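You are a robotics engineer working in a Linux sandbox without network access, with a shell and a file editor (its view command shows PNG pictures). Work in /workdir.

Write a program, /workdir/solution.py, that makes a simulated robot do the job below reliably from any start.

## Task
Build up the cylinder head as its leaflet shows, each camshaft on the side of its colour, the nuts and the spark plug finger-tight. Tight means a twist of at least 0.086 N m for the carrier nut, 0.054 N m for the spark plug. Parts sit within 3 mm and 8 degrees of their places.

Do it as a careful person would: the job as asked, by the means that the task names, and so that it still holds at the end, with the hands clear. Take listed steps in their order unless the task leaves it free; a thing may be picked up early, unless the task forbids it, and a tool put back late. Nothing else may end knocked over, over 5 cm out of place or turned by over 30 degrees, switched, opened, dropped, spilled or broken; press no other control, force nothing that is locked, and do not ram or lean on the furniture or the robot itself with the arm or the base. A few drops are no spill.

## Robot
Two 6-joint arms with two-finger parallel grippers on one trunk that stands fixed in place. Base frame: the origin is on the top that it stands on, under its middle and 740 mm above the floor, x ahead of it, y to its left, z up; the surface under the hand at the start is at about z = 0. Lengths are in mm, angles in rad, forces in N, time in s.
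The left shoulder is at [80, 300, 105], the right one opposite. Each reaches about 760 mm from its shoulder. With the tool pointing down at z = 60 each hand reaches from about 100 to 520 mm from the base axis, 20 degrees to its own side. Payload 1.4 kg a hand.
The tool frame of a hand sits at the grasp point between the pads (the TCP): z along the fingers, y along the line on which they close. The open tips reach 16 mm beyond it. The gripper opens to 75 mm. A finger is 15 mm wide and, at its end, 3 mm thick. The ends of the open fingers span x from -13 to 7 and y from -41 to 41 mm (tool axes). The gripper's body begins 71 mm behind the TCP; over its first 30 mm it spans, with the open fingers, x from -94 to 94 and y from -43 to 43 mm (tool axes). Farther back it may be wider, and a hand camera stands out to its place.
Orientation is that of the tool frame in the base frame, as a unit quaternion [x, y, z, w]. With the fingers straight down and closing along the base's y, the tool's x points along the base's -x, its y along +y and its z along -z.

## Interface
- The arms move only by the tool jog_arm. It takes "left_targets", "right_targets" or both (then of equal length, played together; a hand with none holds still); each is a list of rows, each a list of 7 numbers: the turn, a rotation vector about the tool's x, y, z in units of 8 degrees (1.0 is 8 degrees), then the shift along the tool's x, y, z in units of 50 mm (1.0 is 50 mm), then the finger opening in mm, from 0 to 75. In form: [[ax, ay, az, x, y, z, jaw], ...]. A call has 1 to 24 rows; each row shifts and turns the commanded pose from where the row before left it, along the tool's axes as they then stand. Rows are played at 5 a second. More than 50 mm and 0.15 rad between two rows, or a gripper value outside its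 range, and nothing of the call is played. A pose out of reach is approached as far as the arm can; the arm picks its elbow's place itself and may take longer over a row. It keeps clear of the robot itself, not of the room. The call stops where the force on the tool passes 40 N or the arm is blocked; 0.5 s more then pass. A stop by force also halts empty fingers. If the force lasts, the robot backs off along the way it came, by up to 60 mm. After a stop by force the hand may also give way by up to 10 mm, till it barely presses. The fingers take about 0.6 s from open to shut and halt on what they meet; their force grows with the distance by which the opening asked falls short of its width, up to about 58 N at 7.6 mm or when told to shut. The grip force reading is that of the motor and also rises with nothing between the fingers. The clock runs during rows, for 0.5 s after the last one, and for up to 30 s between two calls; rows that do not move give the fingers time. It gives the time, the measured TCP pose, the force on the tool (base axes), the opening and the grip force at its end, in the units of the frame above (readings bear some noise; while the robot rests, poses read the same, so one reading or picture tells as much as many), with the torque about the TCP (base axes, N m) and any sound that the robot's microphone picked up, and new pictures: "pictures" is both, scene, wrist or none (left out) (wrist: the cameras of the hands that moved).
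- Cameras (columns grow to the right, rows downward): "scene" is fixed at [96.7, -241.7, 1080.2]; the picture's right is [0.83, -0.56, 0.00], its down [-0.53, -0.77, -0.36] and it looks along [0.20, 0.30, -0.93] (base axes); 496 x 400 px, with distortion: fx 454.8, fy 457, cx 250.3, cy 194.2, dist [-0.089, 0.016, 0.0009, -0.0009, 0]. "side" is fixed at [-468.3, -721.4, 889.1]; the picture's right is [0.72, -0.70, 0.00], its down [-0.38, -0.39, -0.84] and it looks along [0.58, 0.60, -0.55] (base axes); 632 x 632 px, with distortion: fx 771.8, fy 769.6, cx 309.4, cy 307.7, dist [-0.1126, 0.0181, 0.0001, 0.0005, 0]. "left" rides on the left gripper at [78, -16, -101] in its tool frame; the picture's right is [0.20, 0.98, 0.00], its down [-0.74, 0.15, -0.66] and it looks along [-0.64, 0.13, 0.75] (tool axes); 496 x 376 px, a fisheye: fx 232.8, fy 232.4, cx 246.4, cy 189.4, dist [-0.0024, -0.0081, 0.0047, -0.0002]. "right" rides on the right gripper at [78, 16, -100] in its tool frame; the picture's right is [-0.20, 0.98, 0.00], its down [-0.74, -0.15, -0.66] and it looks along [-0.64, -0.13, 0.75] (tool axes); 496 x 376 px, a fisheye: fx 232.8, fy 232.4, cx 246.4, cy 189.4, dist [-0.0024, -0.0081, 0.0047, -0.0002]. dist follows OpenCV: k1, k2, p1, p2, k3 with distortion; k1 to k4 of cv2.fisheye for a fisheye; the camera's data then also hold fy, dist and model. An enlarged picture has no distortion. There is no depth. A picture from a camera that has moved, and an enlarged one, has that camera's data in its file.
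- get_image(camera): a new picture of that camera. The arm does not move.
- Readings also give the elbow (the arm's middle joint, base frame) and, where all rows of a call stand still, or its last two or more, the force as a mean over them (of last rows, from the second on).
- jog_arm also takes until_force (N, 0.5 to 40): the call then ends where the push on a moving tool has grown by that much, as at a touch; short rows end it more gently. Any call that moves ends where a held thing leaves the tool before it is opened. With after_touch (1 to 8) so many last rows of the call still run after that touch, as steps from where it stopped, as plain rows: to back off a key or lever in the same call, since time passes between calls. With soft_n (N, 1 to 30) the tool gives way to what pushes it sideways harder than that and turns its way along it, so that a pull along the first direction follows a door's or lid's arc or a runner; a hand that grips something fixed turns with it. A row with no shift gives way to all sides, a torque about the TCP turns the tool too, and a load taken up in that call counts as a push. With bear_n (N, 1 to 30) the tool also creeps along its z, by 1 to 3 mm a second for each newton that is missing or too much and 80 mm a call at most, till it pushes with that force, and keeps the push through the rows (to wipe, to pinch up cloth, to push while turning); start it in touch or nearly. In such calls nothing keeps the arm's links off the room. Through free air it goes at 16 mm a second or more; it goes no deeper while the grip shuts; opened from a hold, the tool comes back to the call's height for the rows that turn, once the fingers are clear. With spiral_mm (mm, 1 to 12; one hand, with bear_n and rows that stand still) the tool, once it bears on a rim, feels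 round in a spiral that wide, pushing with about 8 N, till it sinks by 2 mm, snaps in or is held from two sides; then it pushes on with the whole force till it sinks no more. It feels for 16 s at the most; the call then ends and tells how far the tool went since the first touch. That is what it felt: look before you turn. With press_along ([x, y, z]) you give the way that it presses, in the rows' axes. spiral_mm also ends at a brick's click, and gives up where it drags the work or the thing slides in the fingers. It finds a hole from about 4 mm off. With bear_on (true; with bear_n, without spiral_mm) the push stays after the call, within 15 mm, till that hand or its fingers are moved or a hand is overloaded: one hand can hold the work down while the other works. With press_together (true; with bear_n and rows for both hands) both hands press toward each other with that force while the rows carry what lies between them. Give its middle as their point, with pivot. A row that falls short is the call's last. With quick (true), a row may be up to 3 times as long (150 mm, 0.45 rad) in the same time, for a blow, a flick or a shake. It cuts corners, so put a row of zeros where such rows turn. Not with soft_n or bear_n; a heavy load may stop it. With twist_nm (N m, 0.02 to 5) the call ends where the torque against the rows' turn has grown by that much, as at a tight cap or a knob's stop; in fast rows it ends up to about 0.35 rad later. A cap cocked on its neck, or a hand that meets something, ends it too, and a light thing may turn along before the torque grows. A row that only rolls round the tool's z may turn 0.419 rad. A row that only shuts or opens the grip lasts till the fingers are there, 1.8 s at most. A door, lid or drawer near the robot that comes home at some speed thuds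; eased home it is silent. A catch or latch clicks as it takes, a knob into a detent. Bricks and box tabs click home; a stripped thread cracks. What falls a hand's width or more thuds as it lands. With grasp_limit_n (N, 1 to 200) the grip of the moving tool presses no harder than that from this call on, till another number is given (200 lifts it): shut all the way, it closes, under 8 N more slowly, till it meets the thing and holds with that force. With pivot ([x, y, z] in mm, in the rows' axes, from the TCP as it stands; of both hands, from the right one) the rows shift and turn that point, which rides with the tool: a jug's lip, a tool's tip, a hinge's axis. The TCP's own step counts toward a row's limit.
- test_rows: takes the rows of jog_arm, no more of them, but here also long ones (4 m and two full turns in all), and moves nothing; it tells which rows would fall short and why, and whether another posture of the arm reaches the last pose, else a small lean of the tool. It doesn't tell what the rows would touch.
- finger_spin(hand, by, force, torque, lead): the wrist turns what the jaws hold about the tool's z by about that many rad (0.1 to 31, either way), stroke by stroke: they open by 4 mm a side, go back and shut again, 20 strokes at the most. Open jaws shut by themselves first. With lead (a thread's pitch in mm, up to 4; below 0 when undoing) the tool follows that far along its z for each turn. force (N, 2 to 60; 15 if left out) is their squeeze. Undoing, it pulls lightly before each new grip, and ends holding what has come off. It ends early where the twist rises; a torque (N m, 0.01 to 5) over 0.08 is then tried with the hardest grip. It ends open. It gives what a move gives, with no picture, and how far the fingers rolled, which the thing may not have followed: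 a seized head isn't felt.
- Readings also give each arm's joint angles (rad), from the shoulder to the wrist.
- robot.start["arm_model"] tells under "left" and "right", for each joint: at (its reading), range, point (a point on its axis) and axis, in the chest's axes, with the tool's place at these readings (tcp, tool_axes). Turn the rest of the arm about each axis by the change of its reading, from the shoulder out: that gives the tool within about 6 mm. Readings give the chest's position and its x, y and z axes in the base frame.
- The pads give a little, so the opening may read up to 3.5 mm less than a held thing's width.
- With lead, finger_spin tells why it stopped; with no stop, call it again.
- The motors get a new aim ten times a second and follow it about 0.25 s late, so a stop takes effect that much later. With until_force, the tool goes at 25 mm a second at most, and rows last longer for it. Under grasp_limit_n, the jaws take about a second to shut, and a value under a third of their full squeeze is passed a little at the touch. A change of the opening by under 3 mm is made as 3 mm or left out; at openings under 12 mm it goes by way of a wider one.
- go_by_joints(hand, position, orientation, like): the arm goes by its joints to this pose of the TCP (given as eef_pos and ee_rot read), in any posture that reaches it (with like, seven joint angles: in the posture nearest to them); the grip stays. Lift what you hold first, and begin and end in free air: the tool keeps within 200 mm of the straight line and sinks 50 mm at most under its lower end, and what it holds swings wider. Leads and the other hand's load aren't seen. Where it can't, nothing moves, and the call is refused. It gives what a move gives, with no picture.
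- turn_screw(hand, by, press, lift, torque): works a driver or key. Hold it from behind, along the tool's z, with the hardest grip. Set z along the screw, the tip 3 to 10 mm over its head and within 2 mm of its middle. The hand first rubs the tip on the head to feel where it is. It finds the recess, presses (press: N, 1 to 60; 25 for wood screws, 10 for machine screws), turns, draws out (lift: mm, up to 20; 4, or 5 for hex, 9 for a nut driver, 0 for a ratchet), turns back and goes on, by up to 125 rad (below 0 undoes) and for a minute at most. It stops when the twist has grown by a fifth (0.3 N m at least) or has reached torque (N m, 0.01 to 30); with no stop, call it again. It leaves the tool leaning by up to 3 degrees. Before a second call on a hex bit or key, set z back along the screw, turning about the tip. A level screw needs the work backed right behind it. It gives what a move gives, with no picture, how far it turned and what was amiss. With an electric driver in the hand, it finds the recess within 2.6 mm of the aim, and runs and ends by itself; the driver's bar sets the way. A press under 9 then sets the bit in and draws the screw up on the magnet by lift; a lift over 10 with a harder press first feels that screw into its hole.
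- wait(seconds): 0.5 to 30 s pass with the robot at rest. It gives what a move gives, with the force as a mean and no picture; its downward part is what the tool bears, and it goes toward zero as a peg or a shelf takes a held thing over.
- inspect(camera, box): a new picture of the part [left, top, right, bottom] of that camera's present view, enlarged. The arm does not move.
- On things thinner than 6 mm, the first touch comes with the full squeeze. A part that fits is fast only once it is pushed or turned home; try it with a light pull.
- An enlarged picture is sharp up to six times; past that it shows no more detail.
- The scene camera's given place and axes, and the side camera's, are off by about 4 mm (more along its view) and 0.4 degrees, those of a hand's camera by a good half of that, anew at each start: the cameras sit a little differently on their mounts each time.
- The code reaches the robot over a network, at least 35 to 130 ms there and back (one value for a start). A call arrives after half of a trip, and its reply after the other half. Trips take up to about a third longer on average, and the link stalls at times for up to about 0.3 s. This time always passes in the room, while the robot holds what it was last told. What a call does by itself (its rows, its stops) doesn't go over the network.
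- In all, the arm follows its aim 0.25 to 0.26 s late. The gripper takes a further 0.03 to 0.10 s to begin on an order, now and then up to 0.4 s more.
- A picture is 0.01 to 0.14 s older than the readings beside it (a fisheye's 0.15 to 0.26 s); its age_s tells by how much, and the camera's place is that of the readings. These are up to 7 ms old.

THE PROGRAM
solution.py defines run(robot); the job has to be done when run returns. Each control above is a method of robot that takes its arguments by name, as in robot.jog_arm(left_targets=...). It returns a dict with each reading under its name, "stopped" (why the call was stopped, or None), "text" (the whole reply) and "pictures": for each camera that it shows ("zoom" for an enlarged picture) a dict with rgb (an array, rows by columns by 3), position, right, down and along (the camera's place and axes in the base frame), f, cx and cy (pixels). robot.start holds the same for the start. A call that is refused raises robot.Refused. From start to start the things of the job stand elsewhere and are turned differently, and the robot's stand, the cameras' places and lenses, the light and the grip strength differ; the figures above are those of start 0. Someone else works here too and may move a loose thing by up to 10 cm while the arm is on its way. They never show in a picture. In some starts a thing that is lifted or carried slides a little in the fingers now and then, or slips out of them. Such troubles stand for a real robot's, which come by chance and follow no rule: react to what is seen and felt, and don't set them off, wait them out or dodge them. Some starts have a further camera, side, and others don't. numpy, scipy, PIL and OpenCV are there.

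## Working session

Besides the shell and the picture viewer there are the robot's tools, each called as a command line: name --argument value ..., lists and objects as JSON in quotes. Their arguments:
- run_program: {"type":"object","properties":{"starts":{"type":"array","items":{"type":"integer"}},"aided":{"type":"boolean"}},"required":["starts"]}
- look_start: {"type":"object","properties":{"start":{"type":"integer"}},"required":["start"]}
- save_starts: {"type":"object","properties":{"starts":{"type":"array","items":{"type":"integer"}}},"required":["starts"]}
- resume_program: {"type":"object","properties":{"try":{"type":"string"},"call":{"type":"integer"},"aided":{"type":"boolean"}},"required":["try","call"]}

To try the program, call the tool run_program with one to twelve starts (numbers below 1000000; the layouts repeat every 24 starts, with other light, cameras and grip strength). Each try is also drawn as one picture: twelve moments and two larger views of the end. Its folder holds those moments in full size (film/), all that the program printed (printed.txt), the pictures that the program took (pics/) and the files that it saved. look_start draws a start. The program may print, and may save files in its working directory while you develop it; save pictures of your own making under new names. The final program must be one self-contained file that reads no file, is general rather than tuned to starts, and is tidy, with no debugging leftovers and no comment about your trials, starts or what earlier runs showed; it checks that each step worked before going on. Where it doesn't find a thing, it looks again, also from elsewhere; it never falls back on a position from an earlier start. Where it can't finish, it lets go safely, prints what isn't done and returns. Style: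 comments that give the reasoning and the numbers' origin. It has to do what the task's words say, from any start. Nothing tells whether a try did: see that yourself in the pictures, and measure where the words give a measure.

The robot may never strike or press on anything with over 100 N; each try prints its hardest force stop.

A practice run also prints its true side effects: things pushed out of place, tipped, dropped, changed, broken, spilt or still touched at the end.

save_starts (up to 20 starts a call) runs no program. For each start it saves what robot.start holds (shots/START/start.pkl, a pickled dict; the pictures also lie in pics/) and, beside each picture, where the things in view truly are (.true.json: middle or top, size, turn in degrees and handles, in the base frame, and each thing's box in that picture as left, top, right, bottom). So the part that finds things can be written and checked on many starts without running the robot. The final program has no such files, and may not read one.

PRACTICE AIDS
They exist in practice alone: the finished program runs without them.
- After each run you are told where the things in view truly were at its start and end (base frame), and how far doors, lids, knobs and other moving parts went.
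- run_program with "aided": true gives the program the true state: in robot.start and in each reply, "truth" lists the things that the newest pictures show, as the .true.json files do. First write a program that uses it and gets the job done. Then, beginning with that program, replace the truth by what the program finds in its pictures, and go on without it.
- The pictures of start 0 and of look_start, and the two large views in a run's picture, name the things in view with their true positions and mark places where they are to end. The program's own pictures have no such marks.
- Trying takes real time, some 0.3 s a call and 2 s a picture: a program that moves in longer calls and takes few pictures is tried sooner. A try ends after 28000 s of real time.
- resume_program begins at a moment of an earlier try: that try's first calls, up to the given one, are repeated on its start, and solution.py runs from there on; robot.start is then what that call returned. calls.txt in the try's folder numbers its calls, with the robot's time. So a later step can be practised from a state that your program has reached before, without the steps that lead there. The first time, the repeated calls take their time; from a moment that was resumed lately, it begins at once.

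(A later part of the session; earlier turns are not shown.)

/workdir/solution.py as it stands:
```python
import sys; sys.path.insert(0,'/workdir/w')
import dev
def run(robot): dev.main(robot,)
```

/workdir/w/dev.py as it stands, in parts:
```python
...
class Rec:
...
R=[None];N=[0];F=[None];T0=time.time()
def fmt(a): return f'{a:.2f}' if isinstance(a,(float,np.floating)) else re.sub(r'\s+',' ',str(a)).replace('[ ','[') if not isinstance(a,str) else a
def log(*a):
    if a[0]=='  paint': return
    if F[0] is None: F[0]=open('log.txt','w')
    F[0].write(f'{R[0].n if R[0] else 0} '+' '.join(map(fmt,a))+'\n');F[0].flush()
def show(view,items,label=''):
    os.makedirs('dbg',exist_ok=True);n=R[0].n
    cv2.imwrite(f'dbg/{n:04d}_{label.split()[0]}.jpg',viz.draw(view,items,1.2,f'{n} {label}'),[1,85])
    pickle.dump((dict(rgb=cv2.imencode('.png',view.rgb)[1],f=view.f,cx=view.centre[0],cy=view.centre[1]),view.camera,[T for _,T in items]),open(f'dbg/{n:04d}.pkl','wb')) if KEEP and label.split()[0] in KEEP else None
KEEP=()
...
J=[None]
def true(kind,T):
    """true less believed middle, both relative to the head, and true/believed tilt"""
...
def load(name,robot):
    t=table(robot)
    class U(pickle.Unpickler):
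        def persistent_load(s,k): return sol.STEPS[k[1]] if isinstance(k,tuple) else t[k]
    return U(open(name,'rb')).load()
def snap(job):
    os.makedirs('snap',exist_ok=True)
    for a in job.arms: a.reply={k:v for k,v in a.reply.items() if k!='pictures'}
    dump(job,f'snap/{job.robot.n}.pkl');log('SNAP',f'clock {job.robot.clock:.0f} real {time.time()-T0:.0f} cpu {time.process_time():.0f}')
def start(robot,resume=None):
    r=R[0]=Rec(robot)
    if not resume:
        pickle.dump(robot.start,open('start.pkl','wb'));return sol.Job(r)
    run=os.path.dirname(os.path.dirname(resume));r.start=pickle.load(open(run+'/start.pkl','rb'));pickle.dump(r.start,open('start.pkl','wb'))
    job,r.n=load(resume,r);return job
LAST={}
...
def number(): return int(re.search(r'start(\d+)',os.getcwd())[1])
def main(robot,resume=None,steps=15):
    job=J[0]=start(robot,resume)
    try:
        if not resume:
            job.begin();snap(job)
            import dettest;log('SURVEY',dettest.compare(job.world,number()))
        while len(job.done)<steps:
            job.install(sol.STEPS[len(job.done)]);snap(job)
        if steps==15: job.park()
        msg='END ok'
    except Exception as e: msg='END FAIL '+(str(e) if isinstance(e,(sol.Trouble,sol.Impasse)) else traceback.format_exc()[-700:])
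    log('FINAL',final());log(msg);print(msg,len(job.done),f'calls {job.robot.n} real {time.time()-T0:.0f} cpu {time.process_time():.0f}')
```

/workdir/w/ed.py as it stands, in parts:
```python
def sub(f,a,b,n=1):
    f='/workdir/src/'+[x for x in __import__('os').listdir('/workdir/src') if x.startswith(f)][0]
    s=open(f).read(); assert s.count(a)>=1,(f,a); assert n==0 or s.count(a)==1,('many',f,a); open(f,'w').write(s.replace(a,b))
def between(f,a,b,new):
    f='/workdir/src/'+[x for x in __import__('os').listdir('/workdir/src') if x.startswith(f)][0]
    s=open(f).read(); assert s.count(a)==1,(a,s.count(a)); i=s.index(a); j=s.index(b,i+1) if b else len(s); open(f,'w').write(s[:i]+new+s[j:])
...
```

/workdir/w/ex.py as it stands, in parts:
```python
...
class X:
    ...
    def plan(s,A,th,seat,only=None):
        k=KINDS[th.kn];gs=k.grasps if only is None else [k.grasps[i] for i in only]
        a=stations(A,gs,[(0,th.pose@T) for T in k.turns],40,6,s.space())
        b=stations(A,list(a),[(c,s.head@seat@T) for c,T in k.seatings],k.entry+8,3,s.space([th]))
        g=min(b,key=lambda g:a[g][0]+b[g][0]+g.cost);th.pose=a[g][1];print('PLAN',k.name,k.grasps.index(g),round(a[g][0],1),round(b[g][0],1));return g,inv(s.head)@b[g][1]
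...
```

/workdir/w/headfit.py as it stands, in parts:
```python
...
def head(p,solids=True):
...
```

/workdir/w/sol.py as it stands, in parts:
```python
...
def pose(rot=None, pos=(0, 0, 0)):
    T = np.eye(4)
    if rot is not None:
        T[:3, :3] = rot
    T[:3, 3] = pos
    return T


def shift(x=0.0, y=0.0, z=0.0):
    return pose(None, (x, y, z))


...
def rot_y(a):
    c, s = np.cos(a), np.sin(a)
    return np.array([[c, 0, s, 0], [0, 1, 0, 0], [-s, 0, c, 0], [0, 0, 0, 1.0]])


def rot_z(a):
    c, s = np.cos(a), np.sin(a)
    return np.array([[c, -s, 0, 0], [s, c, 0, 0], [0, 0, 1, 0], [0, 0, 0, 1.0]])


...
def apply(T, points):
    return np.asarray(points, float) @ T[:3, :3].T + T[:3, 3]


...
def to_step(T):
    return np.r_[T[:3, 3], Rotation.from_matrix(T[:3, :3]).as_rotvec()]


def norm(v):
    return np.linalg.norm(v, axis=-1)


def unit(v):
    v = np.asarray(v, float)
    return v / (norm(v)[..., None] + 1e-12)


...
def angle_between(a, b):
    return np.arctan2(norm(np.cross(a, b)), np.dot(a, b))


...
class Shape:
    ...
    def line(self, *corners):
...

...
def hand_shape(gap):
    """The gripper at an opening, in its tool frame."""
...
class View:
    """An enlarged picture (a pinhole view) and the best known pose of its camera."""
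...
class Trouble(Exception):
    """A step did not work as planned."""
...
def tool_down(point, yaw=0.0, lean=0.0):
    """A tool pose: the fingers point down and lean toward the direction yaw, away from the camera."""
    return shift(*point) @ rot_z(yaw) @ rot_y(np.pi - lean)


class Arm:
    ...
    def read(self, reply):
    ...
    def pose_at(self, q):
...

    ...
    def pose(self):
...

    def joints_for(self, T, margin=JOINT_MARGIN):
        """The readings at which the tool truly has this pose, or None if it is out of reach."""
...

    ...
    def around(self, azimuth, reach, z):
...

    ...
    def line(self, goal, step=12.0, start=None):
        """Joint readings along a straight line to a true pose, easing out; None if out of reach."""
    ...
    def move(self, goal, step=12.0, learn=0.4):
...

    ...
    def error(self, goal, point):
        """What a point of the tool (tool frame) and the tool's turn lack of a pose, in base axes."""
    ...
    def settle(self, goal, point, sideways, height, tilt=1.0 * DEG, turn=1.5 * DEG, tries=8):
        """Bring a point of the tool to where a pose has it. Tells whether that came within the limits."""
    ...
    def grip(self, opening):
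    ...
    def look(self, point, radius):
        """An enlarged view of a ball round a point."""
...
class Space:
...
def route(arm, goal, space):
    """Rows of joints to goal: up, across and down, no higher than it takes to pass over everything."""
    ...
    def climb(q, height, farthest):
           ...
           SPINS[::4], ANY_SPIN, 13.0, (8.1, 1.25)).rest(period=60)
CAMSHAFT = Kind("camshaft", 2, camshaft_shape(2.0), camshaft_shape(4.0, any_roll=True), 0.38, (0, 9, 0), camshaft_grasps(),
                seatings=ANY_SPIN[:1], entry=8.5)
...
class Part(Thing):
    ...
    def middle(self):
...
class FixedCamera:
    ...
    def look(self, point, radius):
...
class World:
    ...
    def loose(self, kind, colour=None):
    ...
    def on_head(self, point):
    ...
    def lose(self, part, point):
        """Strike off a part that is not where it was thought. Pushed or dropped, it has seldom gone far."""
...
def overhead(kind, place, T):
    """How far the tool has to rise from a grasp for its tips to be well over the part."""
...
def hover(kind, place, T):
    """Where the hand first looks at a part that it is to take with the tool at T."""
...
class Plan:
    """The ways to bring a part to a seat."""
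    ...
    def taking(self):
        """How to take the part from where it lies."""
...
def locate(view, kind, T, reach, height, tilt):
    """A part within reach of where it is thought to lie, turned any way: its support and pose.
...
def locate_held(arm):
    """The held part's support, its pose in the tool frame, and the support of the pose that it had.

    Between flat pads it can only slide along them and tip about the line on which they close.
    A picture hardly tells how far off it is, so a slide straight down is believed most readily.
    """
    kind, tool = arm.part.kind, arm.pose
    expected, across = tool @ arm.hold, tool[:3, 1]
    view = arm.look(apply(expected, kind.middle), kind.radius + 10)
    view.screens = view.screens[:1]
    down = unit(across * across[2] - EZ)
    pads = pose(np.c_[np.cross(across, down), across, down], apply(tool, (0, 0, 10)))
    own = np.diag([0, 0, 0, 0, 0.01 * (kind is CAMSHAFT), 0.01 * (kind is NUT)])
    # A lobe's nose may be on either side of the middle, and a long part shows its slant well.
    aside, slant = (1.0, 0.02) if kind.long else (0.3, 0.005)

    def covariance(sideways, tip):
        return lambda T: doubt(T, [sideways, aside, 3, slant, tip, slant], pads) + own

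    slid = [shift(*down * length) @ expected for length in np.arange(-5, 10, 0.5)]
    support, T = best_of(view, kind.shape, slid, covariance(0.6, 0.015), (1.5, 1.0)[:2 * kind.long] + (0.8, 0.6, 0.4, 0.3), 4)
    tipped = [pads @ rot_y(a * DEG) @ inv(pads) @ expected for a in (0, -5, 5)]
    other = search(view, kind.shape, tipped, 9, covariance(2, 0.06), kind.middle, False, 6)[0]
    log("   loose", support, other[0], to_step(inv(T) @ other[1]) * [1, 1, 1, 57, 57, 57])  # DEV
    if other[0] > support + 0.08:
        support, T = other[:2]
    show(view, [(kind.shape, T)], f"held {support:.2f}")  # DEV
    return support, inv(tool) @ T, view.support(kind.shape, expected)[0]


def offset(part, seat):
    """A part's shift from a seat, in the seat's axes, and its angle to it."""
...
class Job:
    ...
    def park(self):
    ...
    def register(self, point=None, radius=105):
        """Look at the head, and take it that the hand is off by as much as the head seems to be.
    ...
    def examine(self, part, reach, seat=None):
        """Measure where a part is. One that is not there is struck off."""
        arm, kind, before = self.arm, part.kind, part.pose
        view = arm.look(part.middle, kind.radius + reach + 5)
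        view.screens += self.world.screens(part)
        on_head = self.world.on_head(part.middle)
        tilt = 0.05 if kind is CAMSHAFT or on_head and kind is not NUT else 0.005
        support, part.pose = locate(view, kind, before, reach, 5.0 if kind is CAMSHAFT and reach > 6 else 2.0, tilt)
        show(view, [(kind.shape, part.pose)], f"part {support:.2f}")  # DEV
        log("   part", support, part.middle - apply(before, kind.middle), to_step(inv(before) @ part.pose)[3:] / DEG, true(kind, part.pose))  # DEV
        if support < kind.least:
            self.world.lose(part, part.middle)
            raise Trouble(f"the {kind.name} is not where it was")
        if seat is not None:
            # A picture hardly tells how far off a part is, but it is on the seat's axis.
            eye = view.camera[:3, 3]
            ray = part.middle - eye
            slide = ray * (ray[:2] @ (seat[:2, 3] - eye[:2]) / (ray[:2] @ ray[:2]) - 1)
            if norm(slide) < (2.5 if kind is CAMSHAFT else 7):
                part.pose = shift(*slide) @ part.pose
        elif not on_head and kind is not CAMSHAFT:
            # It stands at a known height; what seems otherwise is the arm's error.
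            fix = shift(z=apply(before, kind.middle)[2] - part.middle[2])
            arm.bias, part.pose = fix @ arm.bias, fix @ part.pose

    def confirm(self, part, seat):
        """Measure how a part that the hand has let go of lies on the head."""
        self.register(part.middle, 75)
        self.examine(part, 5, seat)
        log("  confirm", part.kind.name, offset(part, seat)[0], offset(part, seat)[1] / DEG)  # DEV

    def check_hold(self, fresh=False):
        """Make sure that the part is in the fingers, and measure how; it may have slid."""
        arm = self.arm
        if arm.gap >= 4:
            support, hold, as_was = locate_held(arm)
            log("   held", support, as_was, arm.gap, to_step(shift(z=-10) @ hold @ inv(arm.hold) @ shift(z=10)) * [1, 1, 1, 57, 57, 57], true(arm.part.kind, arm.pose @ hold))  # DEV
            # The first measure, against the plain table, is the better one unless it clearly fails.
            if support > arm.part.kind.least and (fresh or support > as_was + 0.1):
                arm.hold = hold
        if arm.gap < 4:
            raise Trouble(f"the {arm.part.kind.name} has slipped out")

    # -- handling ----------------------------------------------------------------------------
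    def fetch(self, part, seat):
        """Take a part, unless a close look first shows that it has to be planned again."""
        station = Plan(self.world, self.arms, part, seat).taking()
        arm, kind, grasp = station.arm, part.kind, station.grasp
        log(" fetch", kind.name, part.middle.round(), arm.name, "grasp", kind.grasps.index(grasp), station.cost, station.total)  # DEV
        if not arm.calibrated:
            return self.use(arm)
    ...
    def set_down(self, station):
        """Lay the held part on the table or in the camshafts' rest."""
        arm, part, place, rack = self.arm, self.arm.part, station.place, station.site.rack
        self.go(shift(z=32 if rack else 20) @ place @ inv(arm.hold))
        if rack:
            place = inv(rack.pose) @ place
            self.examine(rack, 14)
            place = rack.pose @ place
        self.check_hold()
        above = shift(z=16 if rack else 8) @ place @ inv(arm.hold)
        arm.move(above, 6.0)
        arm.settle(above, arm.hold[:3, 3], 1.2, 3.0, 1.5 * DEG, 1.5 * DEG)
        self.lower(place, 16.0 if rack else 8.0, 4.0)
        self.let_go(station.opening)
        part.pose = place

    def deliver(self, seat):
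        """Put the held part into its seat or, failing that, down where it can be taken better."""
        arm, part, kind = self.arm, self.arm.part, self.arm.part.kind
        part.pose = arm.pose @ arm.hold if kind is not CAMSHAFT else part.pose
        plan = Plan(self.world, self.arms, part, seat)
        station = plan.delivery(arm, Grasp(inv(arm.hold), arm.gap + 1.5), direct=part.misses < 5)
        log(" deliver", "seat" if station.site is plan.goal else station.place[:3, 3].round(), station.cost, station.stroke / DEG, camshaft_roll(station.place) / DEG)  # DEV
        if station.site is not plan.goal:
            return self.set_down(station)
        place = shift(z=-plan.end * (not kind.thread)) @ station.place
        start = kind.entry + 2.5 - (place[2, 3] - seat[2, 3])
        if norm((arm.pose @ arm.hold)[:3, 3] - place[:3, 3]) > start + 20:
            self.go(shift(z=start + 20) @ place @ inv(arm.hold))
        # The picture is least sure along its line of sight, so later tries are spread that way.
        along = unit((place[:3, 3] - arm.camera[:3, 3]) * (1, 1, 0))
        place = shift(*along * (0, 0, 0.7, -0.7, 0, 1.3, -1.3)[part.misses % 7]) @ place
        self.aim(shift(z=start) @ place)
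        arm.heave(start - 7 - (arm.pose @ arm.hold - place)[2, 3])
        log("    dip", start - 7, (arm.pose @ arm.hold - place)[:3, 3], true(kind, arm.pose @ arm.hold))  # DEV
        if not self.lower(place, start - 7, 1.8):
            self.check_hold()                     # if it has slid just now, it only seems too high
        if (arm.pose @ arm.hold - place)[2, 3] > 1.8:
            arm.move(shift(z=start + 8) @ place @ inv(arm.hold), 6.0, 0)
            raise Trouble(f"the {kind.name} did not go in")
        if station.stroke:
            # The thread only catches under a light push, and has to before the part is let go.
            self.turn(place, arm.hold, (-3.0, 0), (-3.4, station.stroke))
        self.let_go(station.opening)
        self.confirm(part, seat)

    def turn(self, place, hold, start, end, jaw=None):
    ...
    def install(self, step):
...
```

```bash
cd /workdir/w; cat ed.py; ./E <<'EOF'
between('45','def lifted(','def joint_lines','''def leant(arm, T, most=70 * DEG, margin=JOINT_MARGIN):
    """Joints for a pose, the tool leaning outward about its tips as far as the reach demands; None past most."""
    tips = apply(T, TIPS)
    frame = shift(*tips) @ rot_z(arm.azimuth(tips))
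    for lean in np.arange(0, most + 1e-6, 2.5 * DEG):
        q = arm.joints_for(frame @ rot_y(-lean) @ inv(frame) @ T, margin)
        if q is not None:
            return q
    return None


def raised(arm, T, rise, back=0.0):
    """A pose raised and drawn back, or None. After the first 10 mm the tool may lean by 0.6 degrees a millimetre."""
    q = leant(arm, shift(z=rise) @ T @ shift(z=-back), 0.6 * DEG * max(rise + back - 10, 0), JOINT_MARGIN + 0.02 * (rise > 14))
    return None if q is None else arm.pose_at(q)


def lifted(arm, T, rise, reaches=(0, np.inf)):
    """Joints for a pose raised by so much, and on the way drawn in or out to between two reaches."""
    azimuth, reach = arm.azimuth(T[:3, 3]), arm.reach(T[:3, 3])
    reach += np.clip(np.clip(reach, *reaches) - reach, -1.5 * rise, 1.5 * rise)
    return leant(arm, pose(T[:3, :3], arm.around(azimuth, reach, T[2, 3] + rise)))


''')
sub('45','def climb(q, height, farthest):','def climb(q, height, reaches):')
sub('45','lifted(arm, T, z, farthest)','lifted(arm, T, z, reaches)')
sub('45','''    # there is not that much room, it goes more slowly still.
    for pace, farthest, height in itertools.product((1, 0.5, 0.2), (np.inf, 380), (0, 45, 75, 110, 145, 170, 200, 230)):
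        up, down = climb(arm.q, height, farthest), climb(goal, height, farthest)[::-1]''','''    # there is not that much room, it goes more slowly still. Close to the arm's foot the hand
    # had best move out as it rises, or it may meet the shoulder; far out it cannot rise much.
    for pace, reaches, height in itertools.product((1, 0.5, 0.2), ((230, np.inf), (0, np.inf), (230, 380)),
                                                   (0, 45, 75, 110, 145, 170, 200, 230)):
        up, down = climb(arm.q, height, reaches), climb(goal, height, reaches)[::-1]''')
sub('25','TIP_Z, BLADE_FRONT = 15.5, 6.6\n','TIP_Z, BLADE_FRONT = 15.5, 6.6\nTIPS = np.array([0, 0, TIP_Z])\n')
sub('70','TIPS = np.array([0, 0, TIP_Z])\n','')
between('70','def hover(','class Station','''def over(arm, kind, place, T, back=0.0):
    """The tool's pose just over a part that it is to take at T; drawn back, that for the first look."""
    return raised(arm, T, overhead(kind, place, T), back)


''')
sub('70','RELAY_COST = 7.0 ','HOVER = 25.0                                      # how far the hand stays back for its first look\nRELAY_COST = 7.0 ')
sub('70','''        gate = lifted(arm, tool_down(arm.around(arm.azimuth(T[:3, 3]), 260, 120), arm.azimuth(T[:3, 3])), 0)
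        high, low, nearer = (arm.joints_for(P, 0.02) for P in
                             (hover(self.site.kind, self.place, T), T, shift(*(-5 * unit(away))) @ T))''','''        gate = leant(arm, tool_down(arm.around(arm.azimuth(T[:3, 3]), 260, 120), arm.azimuth(T[:3, 3])))
        high = leant(arm, shift(z=overhead(self.site.kind, self.place, T)) @ T @ shift(z=-HOVER))
        low, nearer = (arm.joints_for(P, 0.02) for P in (T, shift(*(-5 * unit(away))) @ T))''')
between('70','        poses = [T, shift(z=max(self.rise','        best = np.inf, 0\n        # Reaching','''        # The head guides a part for some way; elsewhere the hand may soon begin to lean.
        joints = [arm.joints_for(P) for P in (T, shift(z=self.rise if self.head is not None else 10) @ T)]
        if any(q is None for q in joints):
            return np.inf, 0
        poses = [T] + [over(arm, self.kind, place, T, back) for back in (0, HOVER) * self.taking]
        if any(P is None for P in poses):
            return np.inf, 0
''')
sub('70','''        if self.head is not None:                 # the camera''','''        cost += 4 * angle_between(T[:3, 2], poses[-1][:3, 2])
        # What has failed is not tried in just the same way again.
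        cost += sum(1.5 * math.exp(-(norm(step[3:]) / (25 * DEG)) ** 2 - (norm(step[:3]) / 20) ** 2)
                    for step in (to_step(inv(F) @ T) for F in self.failures))
        if self.head is not None:                 # the camera''')
sub('70','''        self.rack = None                          # what''','''        self.failures = [F for F in world.failures if norm((F - places[0][1])[:3, 3]) < 90]
        self.rack = None                          # what''')
sub('65','''        self.chances = np.ones(len(self.places))
''','''        self.chances = np.ones(len(self.places))
        self.failures = []                        # poses of a tool at which a step went wrong
''')
sub('55','pitch + (y < 0) * 1.5','pitch + (y < 0) * 5')
sub('55','# The lobe nearer the sprocket is nearer the centre of mass.','# The lobe nearer the sprocket is at the centre of mass; held by the other, the shaft tips.')
sub('55','entry=0.0, thread=None):','entry=0.0, drop=1.8, thread=None):')
sub('55','''first meets the head; thread''','''first meets the head, and drop from how far above it may be let go; thread''')
sub('55','''        self.long = self.radius > 50
''','''        self.drop, self.long = drop, self.radius > 50
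''')
sub('55','ANY_SPIN, 17.5)','ANY_SPIN, 17.5, 6.0)');sub('55','10.8, (6.0, 1.0)','10.8, thread=(6.0, 1.0)');sub('55','ANY_SPIN, 11.0)','ANY_SPIN, 11.0, 4.5)')
sub('55','[::12], 31.0)','[::12], 31.0, 4.5)');sub('55','13.0, (8.1, 1.25)','13.0, thread=(8.1, 1.25)');sub('55','entry=8.5)','entry=8.5, drop=2.2)')
sub('80','lifted(arm, T, 0)','leant(arm, T)')
sub('80','q = lifted(arm, tool_down(arm.around(azimuth, out, 160), azimuth + roll, 0.1), 0)','q = leant(arm, tool_down(arm.around(azimuth, out, 160), azimuth + roll, 0.1))')
sub('80','''            if arm.line(shift(z=height) @ arm.pose):
                return arm.move(shift(z=height) @ arm.pose, 8.0, learn)''','''            goal = raised(arm, arm.pose, height)
            if goal is not None and arm.line(goal):
                return arm.move(goal, 8.0, learn)''')
sub('80','''        self.done = []
''','''        self.done, self.attempt = [], None        # the steps, and the tool's pose for the move in hand
''')
between('80','        self.go(hover(kind, part.pose','        arm.grip(0)','''        self.attempt = T = part.pose @ grasp.pose
        self.go(over(arm, kind, part.pose, T, HOVER))
        if self.world.on_head(part.middle):
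            self.register()
        self.examine(part, 14)
        change = to_step(inv(T) @ part.pose @ grasp.pose)
        if norm(change[:3]) > 7 or norm(change[3:]) > 6 * DEG:
            return
        self.approach(part, grasp, 1.5)
        self.examine(part, 4)
        self.approach(part, grasp, 1.2)
        T = part.pose @ grasp.pose
        arm.move(shift(z=1) @ T, 6.0, 0)
        # Friction alone leaves the hand up to 6 mm high.
        if arm.error(T, TIPS)[2] > -9:
            arm.settle(T, TIPS, 1.2, 0.9, 1.5 * DEG, 2.5 * DEG, 5)
        if arm.error(T, TIPS)[2] < -3:
            raise Trouble(f"the fingers landed on something by the {kind.name}")
''')
sub('80','''    def fetch(self, part, seat):''','''    def approach(self, part, grasp, within):
        """Bring the open fingers to just over a part."""
        arm = self.arm
        above = over(arm, part.kind, part.pose, part.pose @ grasp.pose)
        if above is None:
            raise Trouble(f"the {part.kind.name} is just out of reach")
        if norm(arm.error(above, TIPS)[:3]) > 10:
            arm.move(above)
        arm.settle(above, TIPS, within, 4.0, 1.5 * DEG, 2.5 * DEG)

    def fetch(self, part, seat):''')
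sub('80','''        part.pose = place

    def deliver''','''        part.pose = place
        if arm is not self.arms[0]:               # it would be in the left arm's way
            self.park()

    def deliver''')
sub('80','''        if station.site is not plan.goal:
            return self.set_down''','''        self.attempt = station.place @ inv(arm.hold)
        if station.site is not plan.goal:
            return self.set_down''')
sub('80','start - 7, 1.8)','start - 7, kind.drop)');sub('80','[2, 3] > 1.8:','[2, 3] > kind.drop:')
sub('80','''        above = shift(z=overhead(kind, part.pose, T)) @ T
        self.go(shift(z=8) @ above)
        self.register()
        arm.move(above, 6.0)
        arm.settle(above, hold[:3, 3], 1.2, 3.0, 2 * DEG, 3 * DEG)
        arm.move(T, 6.0, 0)''','''        self.attempt, part.pose = T, shift(z=height) @ place
        self.go(shift(z=overhead(kind, part.pose, T) + 8) @ T)
        self.register()
        self.approach(part, station.grasp, 1.2)
        arm.move(T, 6.0, 0)''')
sub('80','''        if arm is None:
            return
        if not arm.sure:''','''        if self.attempt is not None:
            self.world.failures.append(self.attempt)
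        if arm is None:
            return
        if not arm.sure:''')
sub('80','''            try:
                if self.advance''','''            try:
                self.attempt = None
                if self.advance''')
sub('80','shift(VALVE_X, 0, WALL_TOP)), (CAMSHAFT, "red", shift(-VALVE_X, 0, WALL_TOP))]','shift(VALVE_X, -0.3, WALL_TOP)), (CAMSHAFT, "red", shift(-VALVE_X, -0.3, WALL_TOP))]')
EOF
grep -n "hover(" ../src/*.py
python - <<'EOF'
s=open('/workdir/w/dev.py').read()
s=s.replace("def main(robot,resume=None,steps=15):","def main(robot,resume=None,steps=15,only=None):")
s=s.replace("        while len(job.done)<steps:\n","        for k in only or (): job.install(sol.STEPS[k]);snap(job)\n        while len(job.done)<steps and not only:\n")
s=s.replace("    job,r.n=load(resume,r);return job","    job,r.n=load(resume,r);return job")
s=s.replace("    return U(open(name,'rb')).load()","    job,n=U(open(name,'rb')).load()\n    if job.world: job.world.__dict__.setdefault('failures',[])\n    return job,n")
open('/workdir/w/dev.py','w').write(s)
EOF
./P <<'EOF'
for run,n in (('034_start13',589),('034_start3',469),('034_start19',492),('034_start12',445),('034_start10',416),('034_start10',601),('034_start6',581)):
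    job=snap(run,n);w=job.world
    for k in (7,8):
        kind,col,seat=STEPS[k]
        for part in w.loose(kind,col):
            t=time.time();st=Plan(w,job.arms,part,w.head@seat).taking()
            print(run,col,part.middle.round(),st.arm.name,kind.grasps.index(st.grasp),round(st.cost,1),round(st.total,1),round(time.time()-t,1))
job=snap('034_start10','stuck602');print(len(route(*job.stuck)))
EOF
```

```text
def sub(f,a,b,n=1):
    f='/workdir/src/'+[x for x in __import__('os').listdir('/workdir/src') if x.startswith(f)][0]
    s=open(f).read(); assert s.count(a)>=1,(f,a); assert n==0 or s.count(a)==1,('many',f,a); open(f,'w').write(s.replace(a,b))
def between(f,a,b,new):
    f='/workdir/src/'+[x for x in __import__('os').listdir('/workdir/src') if x.startswith(f)][0]
    s=open(f).read(); assert s.count(a)==1,(a,s.count(a)); i=s.index(a); j=s.index(b,i+1) if b else len(s); open(f,'w').write(s[:i]+new+s[j:])
def stub(args=''): open('/workdir/solution.py','w').write("import sys; sys.path.insert(0,'/workdir/w')\nimport dev\ndef run(robot): dev.main(robot,%s)\n"%args)
034_start13 blue [461. 299.  34.] left 181 1.9 4.5 1.7
034_start13 red [221. 331.  17.] left 168 0.9 2.5 0.4
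034_start3 blue [507. 260.  34.] left 181 2.2 4.7 0.4
034_start3 red [423. 264.  34.] left 168 1.2 2.9 0.5
034_start19 blue [499. 325.  34.] left 181 4.3 7.0 0.4
034_start19 red [417. 339.  34.] left 168 1.5 3.1 0.4
034_start12 blue [479. 608.  34.] left 185 3.8 8.0 0.2
034_start12 red [395. 610.  34.] left 173 2.0 5.3 0.2
034_start10 red [229. 277.  17.] left 180 0.9 3.2 0.5
034_start10 red [229. 277.  17.] left 180 0.9 3.1 0.5
034_start6 blue [437. 282.  34.] left 181 1.3 3.7 0.4
034_start6 red [238. 288.  15.] left 168 0.9 2.5 0.4
14
```

```bash
cd /workdir/w; ./E <<'EOF'
sub('80','''"""Measure where a part is. One that is not there is struck off."""''','''"""Measure where a part is. Tells whether it was made out."""''')
sub('80','''        support, part.pose = locate(view, kind, before, reach, 5.0 if kind is CAMSHAFT and reach > 6 else 2.0, tilt)
        show(view, [(kind.shape, part.pose)], f"part {support:.2f}")  # DEV
        log("   part", support, part.middle - apply(before, kind.middle), to_step(inv(before) @ part.pose)[3:] / DEG, true(kind, part.pose))  # DEV
        if support < kind.least:
            self.world.lose(part, part.middle)
            raise Trouble(f"the {kind.name} is not where it was")
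''','''        support, seen = locate(view, kind, before, reach, 5.0 if kind is CAMSHAFT and reach > 6 else 2.0, tilt)
        show(view, [(kind.shape, seen), (kind.shape, before)][:1], f"part {support:.2f}", kind.name, before)  # DEV
        log("   part", support, apply(seen, kind.middle) - part.middle, to_step(inv(before) @ seen)[3:] / DEG, true(kind, seen))  # DEV
        if support < kind.least:
            return False
        part.pose = seen
''')
between('80','''            arm.bias, part.pose = fix @ arm.bias, fix @ part.pose''','    def check_hold','''            arm.bias, part.pose = fix @ arm.bias, fix @ part.pose
        return True

    def miss(self, part):
        self.world.lose(part, part.middle)
        raise Trouble(f"the {part.kind.name} is not where it was")

    def pinpoint(self, part, reach):
        """Measure a part that is to be handled. One that is not there is struck off."""
        if not self.examine(part, reach):
            self.miss(part)

    def confirm(self, part, seat):
        """Measure how a part lies on the head; if that is unclear from here, from two other sides."""
        arm = self.arm
        for turn in (None, 0.9, -0.9):
            with suppress(Trouble):
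                if turn:
                    self.go(tool_down((*part.middle[:2], 172), arm.azimuth(part.middle) + turn, 0.15))
                    self.register()
                self.register(part.middle, 75)
                if self.examine(part, 5, seat):
                    log("  confirm", part.kind.name, offset(part, seat)[0], offset(part, seat)[1] / DEG)  # DEV
                    return
        self.miss(part)

''')
sub('80','self.examine(part, 14)','self.pinpoint(part, 14)');sub('80','self.examine(part, 4)','self.pinpoint(part, 4)');sub('80','self.examine(rack, 14)','self.pinpoint(rack, 14)')
sub('80','''                self.confirm(part, seat)
                height = max(''','''                self.register(part.middle, 75)
                self.examine(part, 5, seat)
                log("  height", offset(part, seat)[0])  # DEV
                height = max(''')
sub('55','any_roll=True), 0.38,','any_roll=True), 0.32,')
sub('75','f"held {support:.2f}")','f"held {support:.2f}", kind.name, expected, tool)')
EOF
python - <<'EOF'
s=open('/workdir/w/dev.py').read()
s=s.replace("def show(view,items,label=''):","def show(view,items,label='',*more):")
s=s.replace("view.camera,[T for _,T in items]),open(f'dbg/{n:04d}.pkl','wb')) if KEEP and label.split()[0] in KEEP else None","view.camera,[T for _,T in items],label,more,[([x.corners for x in sh.solids],T) for sh,T in view.screens],R[0].truth,J[0].world.head),open(f'dbg/{n:04d}.pkl','wb')) if KEEP and label.split()[0] in KEEP else None")
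open('/workdir/w/dev.py','w').write(s)
open('/workdir/solution.py','w').write("import sys; sys.path.insert(0,'/workdir/w')\nimport dev\ndev.KEEP=('held','part');dev.sol.TRIES=12\ndef run(robot): dev.main(robot,only=(7,8))\n")
EOF
cat ../src/20_shape.py | sed -n '1,60p'; grep -n "def unhidden" -A22 ../src/20_shape.py
```

```text
# ---------------------------------------------------------------------------
# Shapes: the edges that a camera sees of a thing, and convex solids that
# serve both to hide edges and to keep the hand clear of it.
# ---------------------------------------------------------------------------
def polygon(radius, sides, turn=0.0):
    a = turn + np.arange(sides) * 2 * np.pi / sides
    return radius * np.c_[np.cos(a), np.sin(a)]


class Solid:
    """The convex hull of some corners."""

    def __init__(self, corners):
        self.corners = np.asarray(corners, float)
        hull = ConvexHull(self.corners)
        planes = np.unique(hull.equations.round(6), axis=0)
        self.normals, self.offsets = planes[:, :3], planes[:, 3]
        self.triangles = self.corners[hull.simplices]
        self.low, self.high = self.corners.min(axis=0), self.corners.max(axis=0)

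    def skin(self, spacing):
        """Points all over the surface, no farther apart than spacing."""
        points = []
        for a, b, c in self.triangles:
            n = int(np.ceil(max(norm(b - a), norm(c - a), norm(c - b)) / spacing))
            i, j = np.tril_indices(n + 1)
            points.append(a + np.outer(i / n, b - a) + np.outer(j / n, c - b))
        return np.vstack(points)

    def distance(self, points):
        """How far points lie outside (a lower bound beyond corners); < 0 inside."""
        return (points @ self.normals.T + self.offsets).max(axis=1)

    def hides(self, eye, points, grow):
        """Whether the solid, grown by so much, stands between eye and points."""
        start = self.normals @ eye + self.offsets - grow
        slope = (points - eye) @ self.normals.T
        at = -start / np.where(np.abs(slope) < 1e-9, 1e-9, slope)
        enter = np.where(slope < 0, at, 0).max(axis=1)
        leave = np.where(slope >= 0, at, 1).min(axis=1)
        return np.maximum(enter, 0) < np.minimum(leave, 1)


class Shape:
    """Edge samples (points with tangents), round walls and solids of one thing."""

    def __init__(self, spacing):
        self.spacing = spacing
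        self.points, self.tangents = np.zeros((0, 3)), np.zeros((0, 3))
        self.walls, self.solids = [], []

    def _add(self, points, tangents):
        self.points = np.vstack([self.points, points])
        self.tangents = np.vstack([self.tangents, np.broadcast_to(tangents, points.shape)])

    def _fractions(self, length, least=1):
        n = max(least, int(round(round(length, 0) / self.spacing)))
        return (np.arange(n)[:, None] + 0.5) / n

144:def unhidden(screens, eye, points, grow=1.0):
145-    """Which points an eye sees past some (shape, pose) pairs."""
146-    seen = np.ones(len(points), bool)
147-    for shape, T in screens:
148-        back = inv(T)
149-        seen &= ~shape.hides(apply(back, eye), apply(back, points), grow)
150-    return seen
```

```bash
cd /workdir/w; python - <<'EOF'
s=open('/workdir/w/dev.py').read()
s=s.replace("[([x.corners for x in sh.solids],T) for sh,T in view.screens]","[(shname(sh),T) for sh,T in view.screens if shname(sh)]")
s=s.replace("KEEP=()\n","""KEEP=()
def shname(sh):
    if sh is sol.HEAD: return 'HEAD'
    for k in sol.KINDS:
        if sh is k.shape: return k.name
    for a in J[0].arms:
        if sh is sol.hand_shape(round(a.gap)): return round(a.gap)
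def getview(f):
    pic,cam,Ts,label,more,scr,truth,head=pickle.load(open(f,'rb'));pic['rgb']=cv2.imdecode(pic['rgb'],1)
    K={k.name:k.shape for k in sol.KINDS};K['HEAD']=sol.HEAD
    v=sol.View(pic,cam,[(K[n] if isinstance(n,str) else sol.hand_shape(n),T) for n,T in scr])
    v.T,v.label,v.more,v.truth,v.head,v.file=Ts[0],label,more,truth,head,f
    return v
""")
open('/workdir/w/dev.py','w').write(s)
EOF
```

```text
(no output)
```

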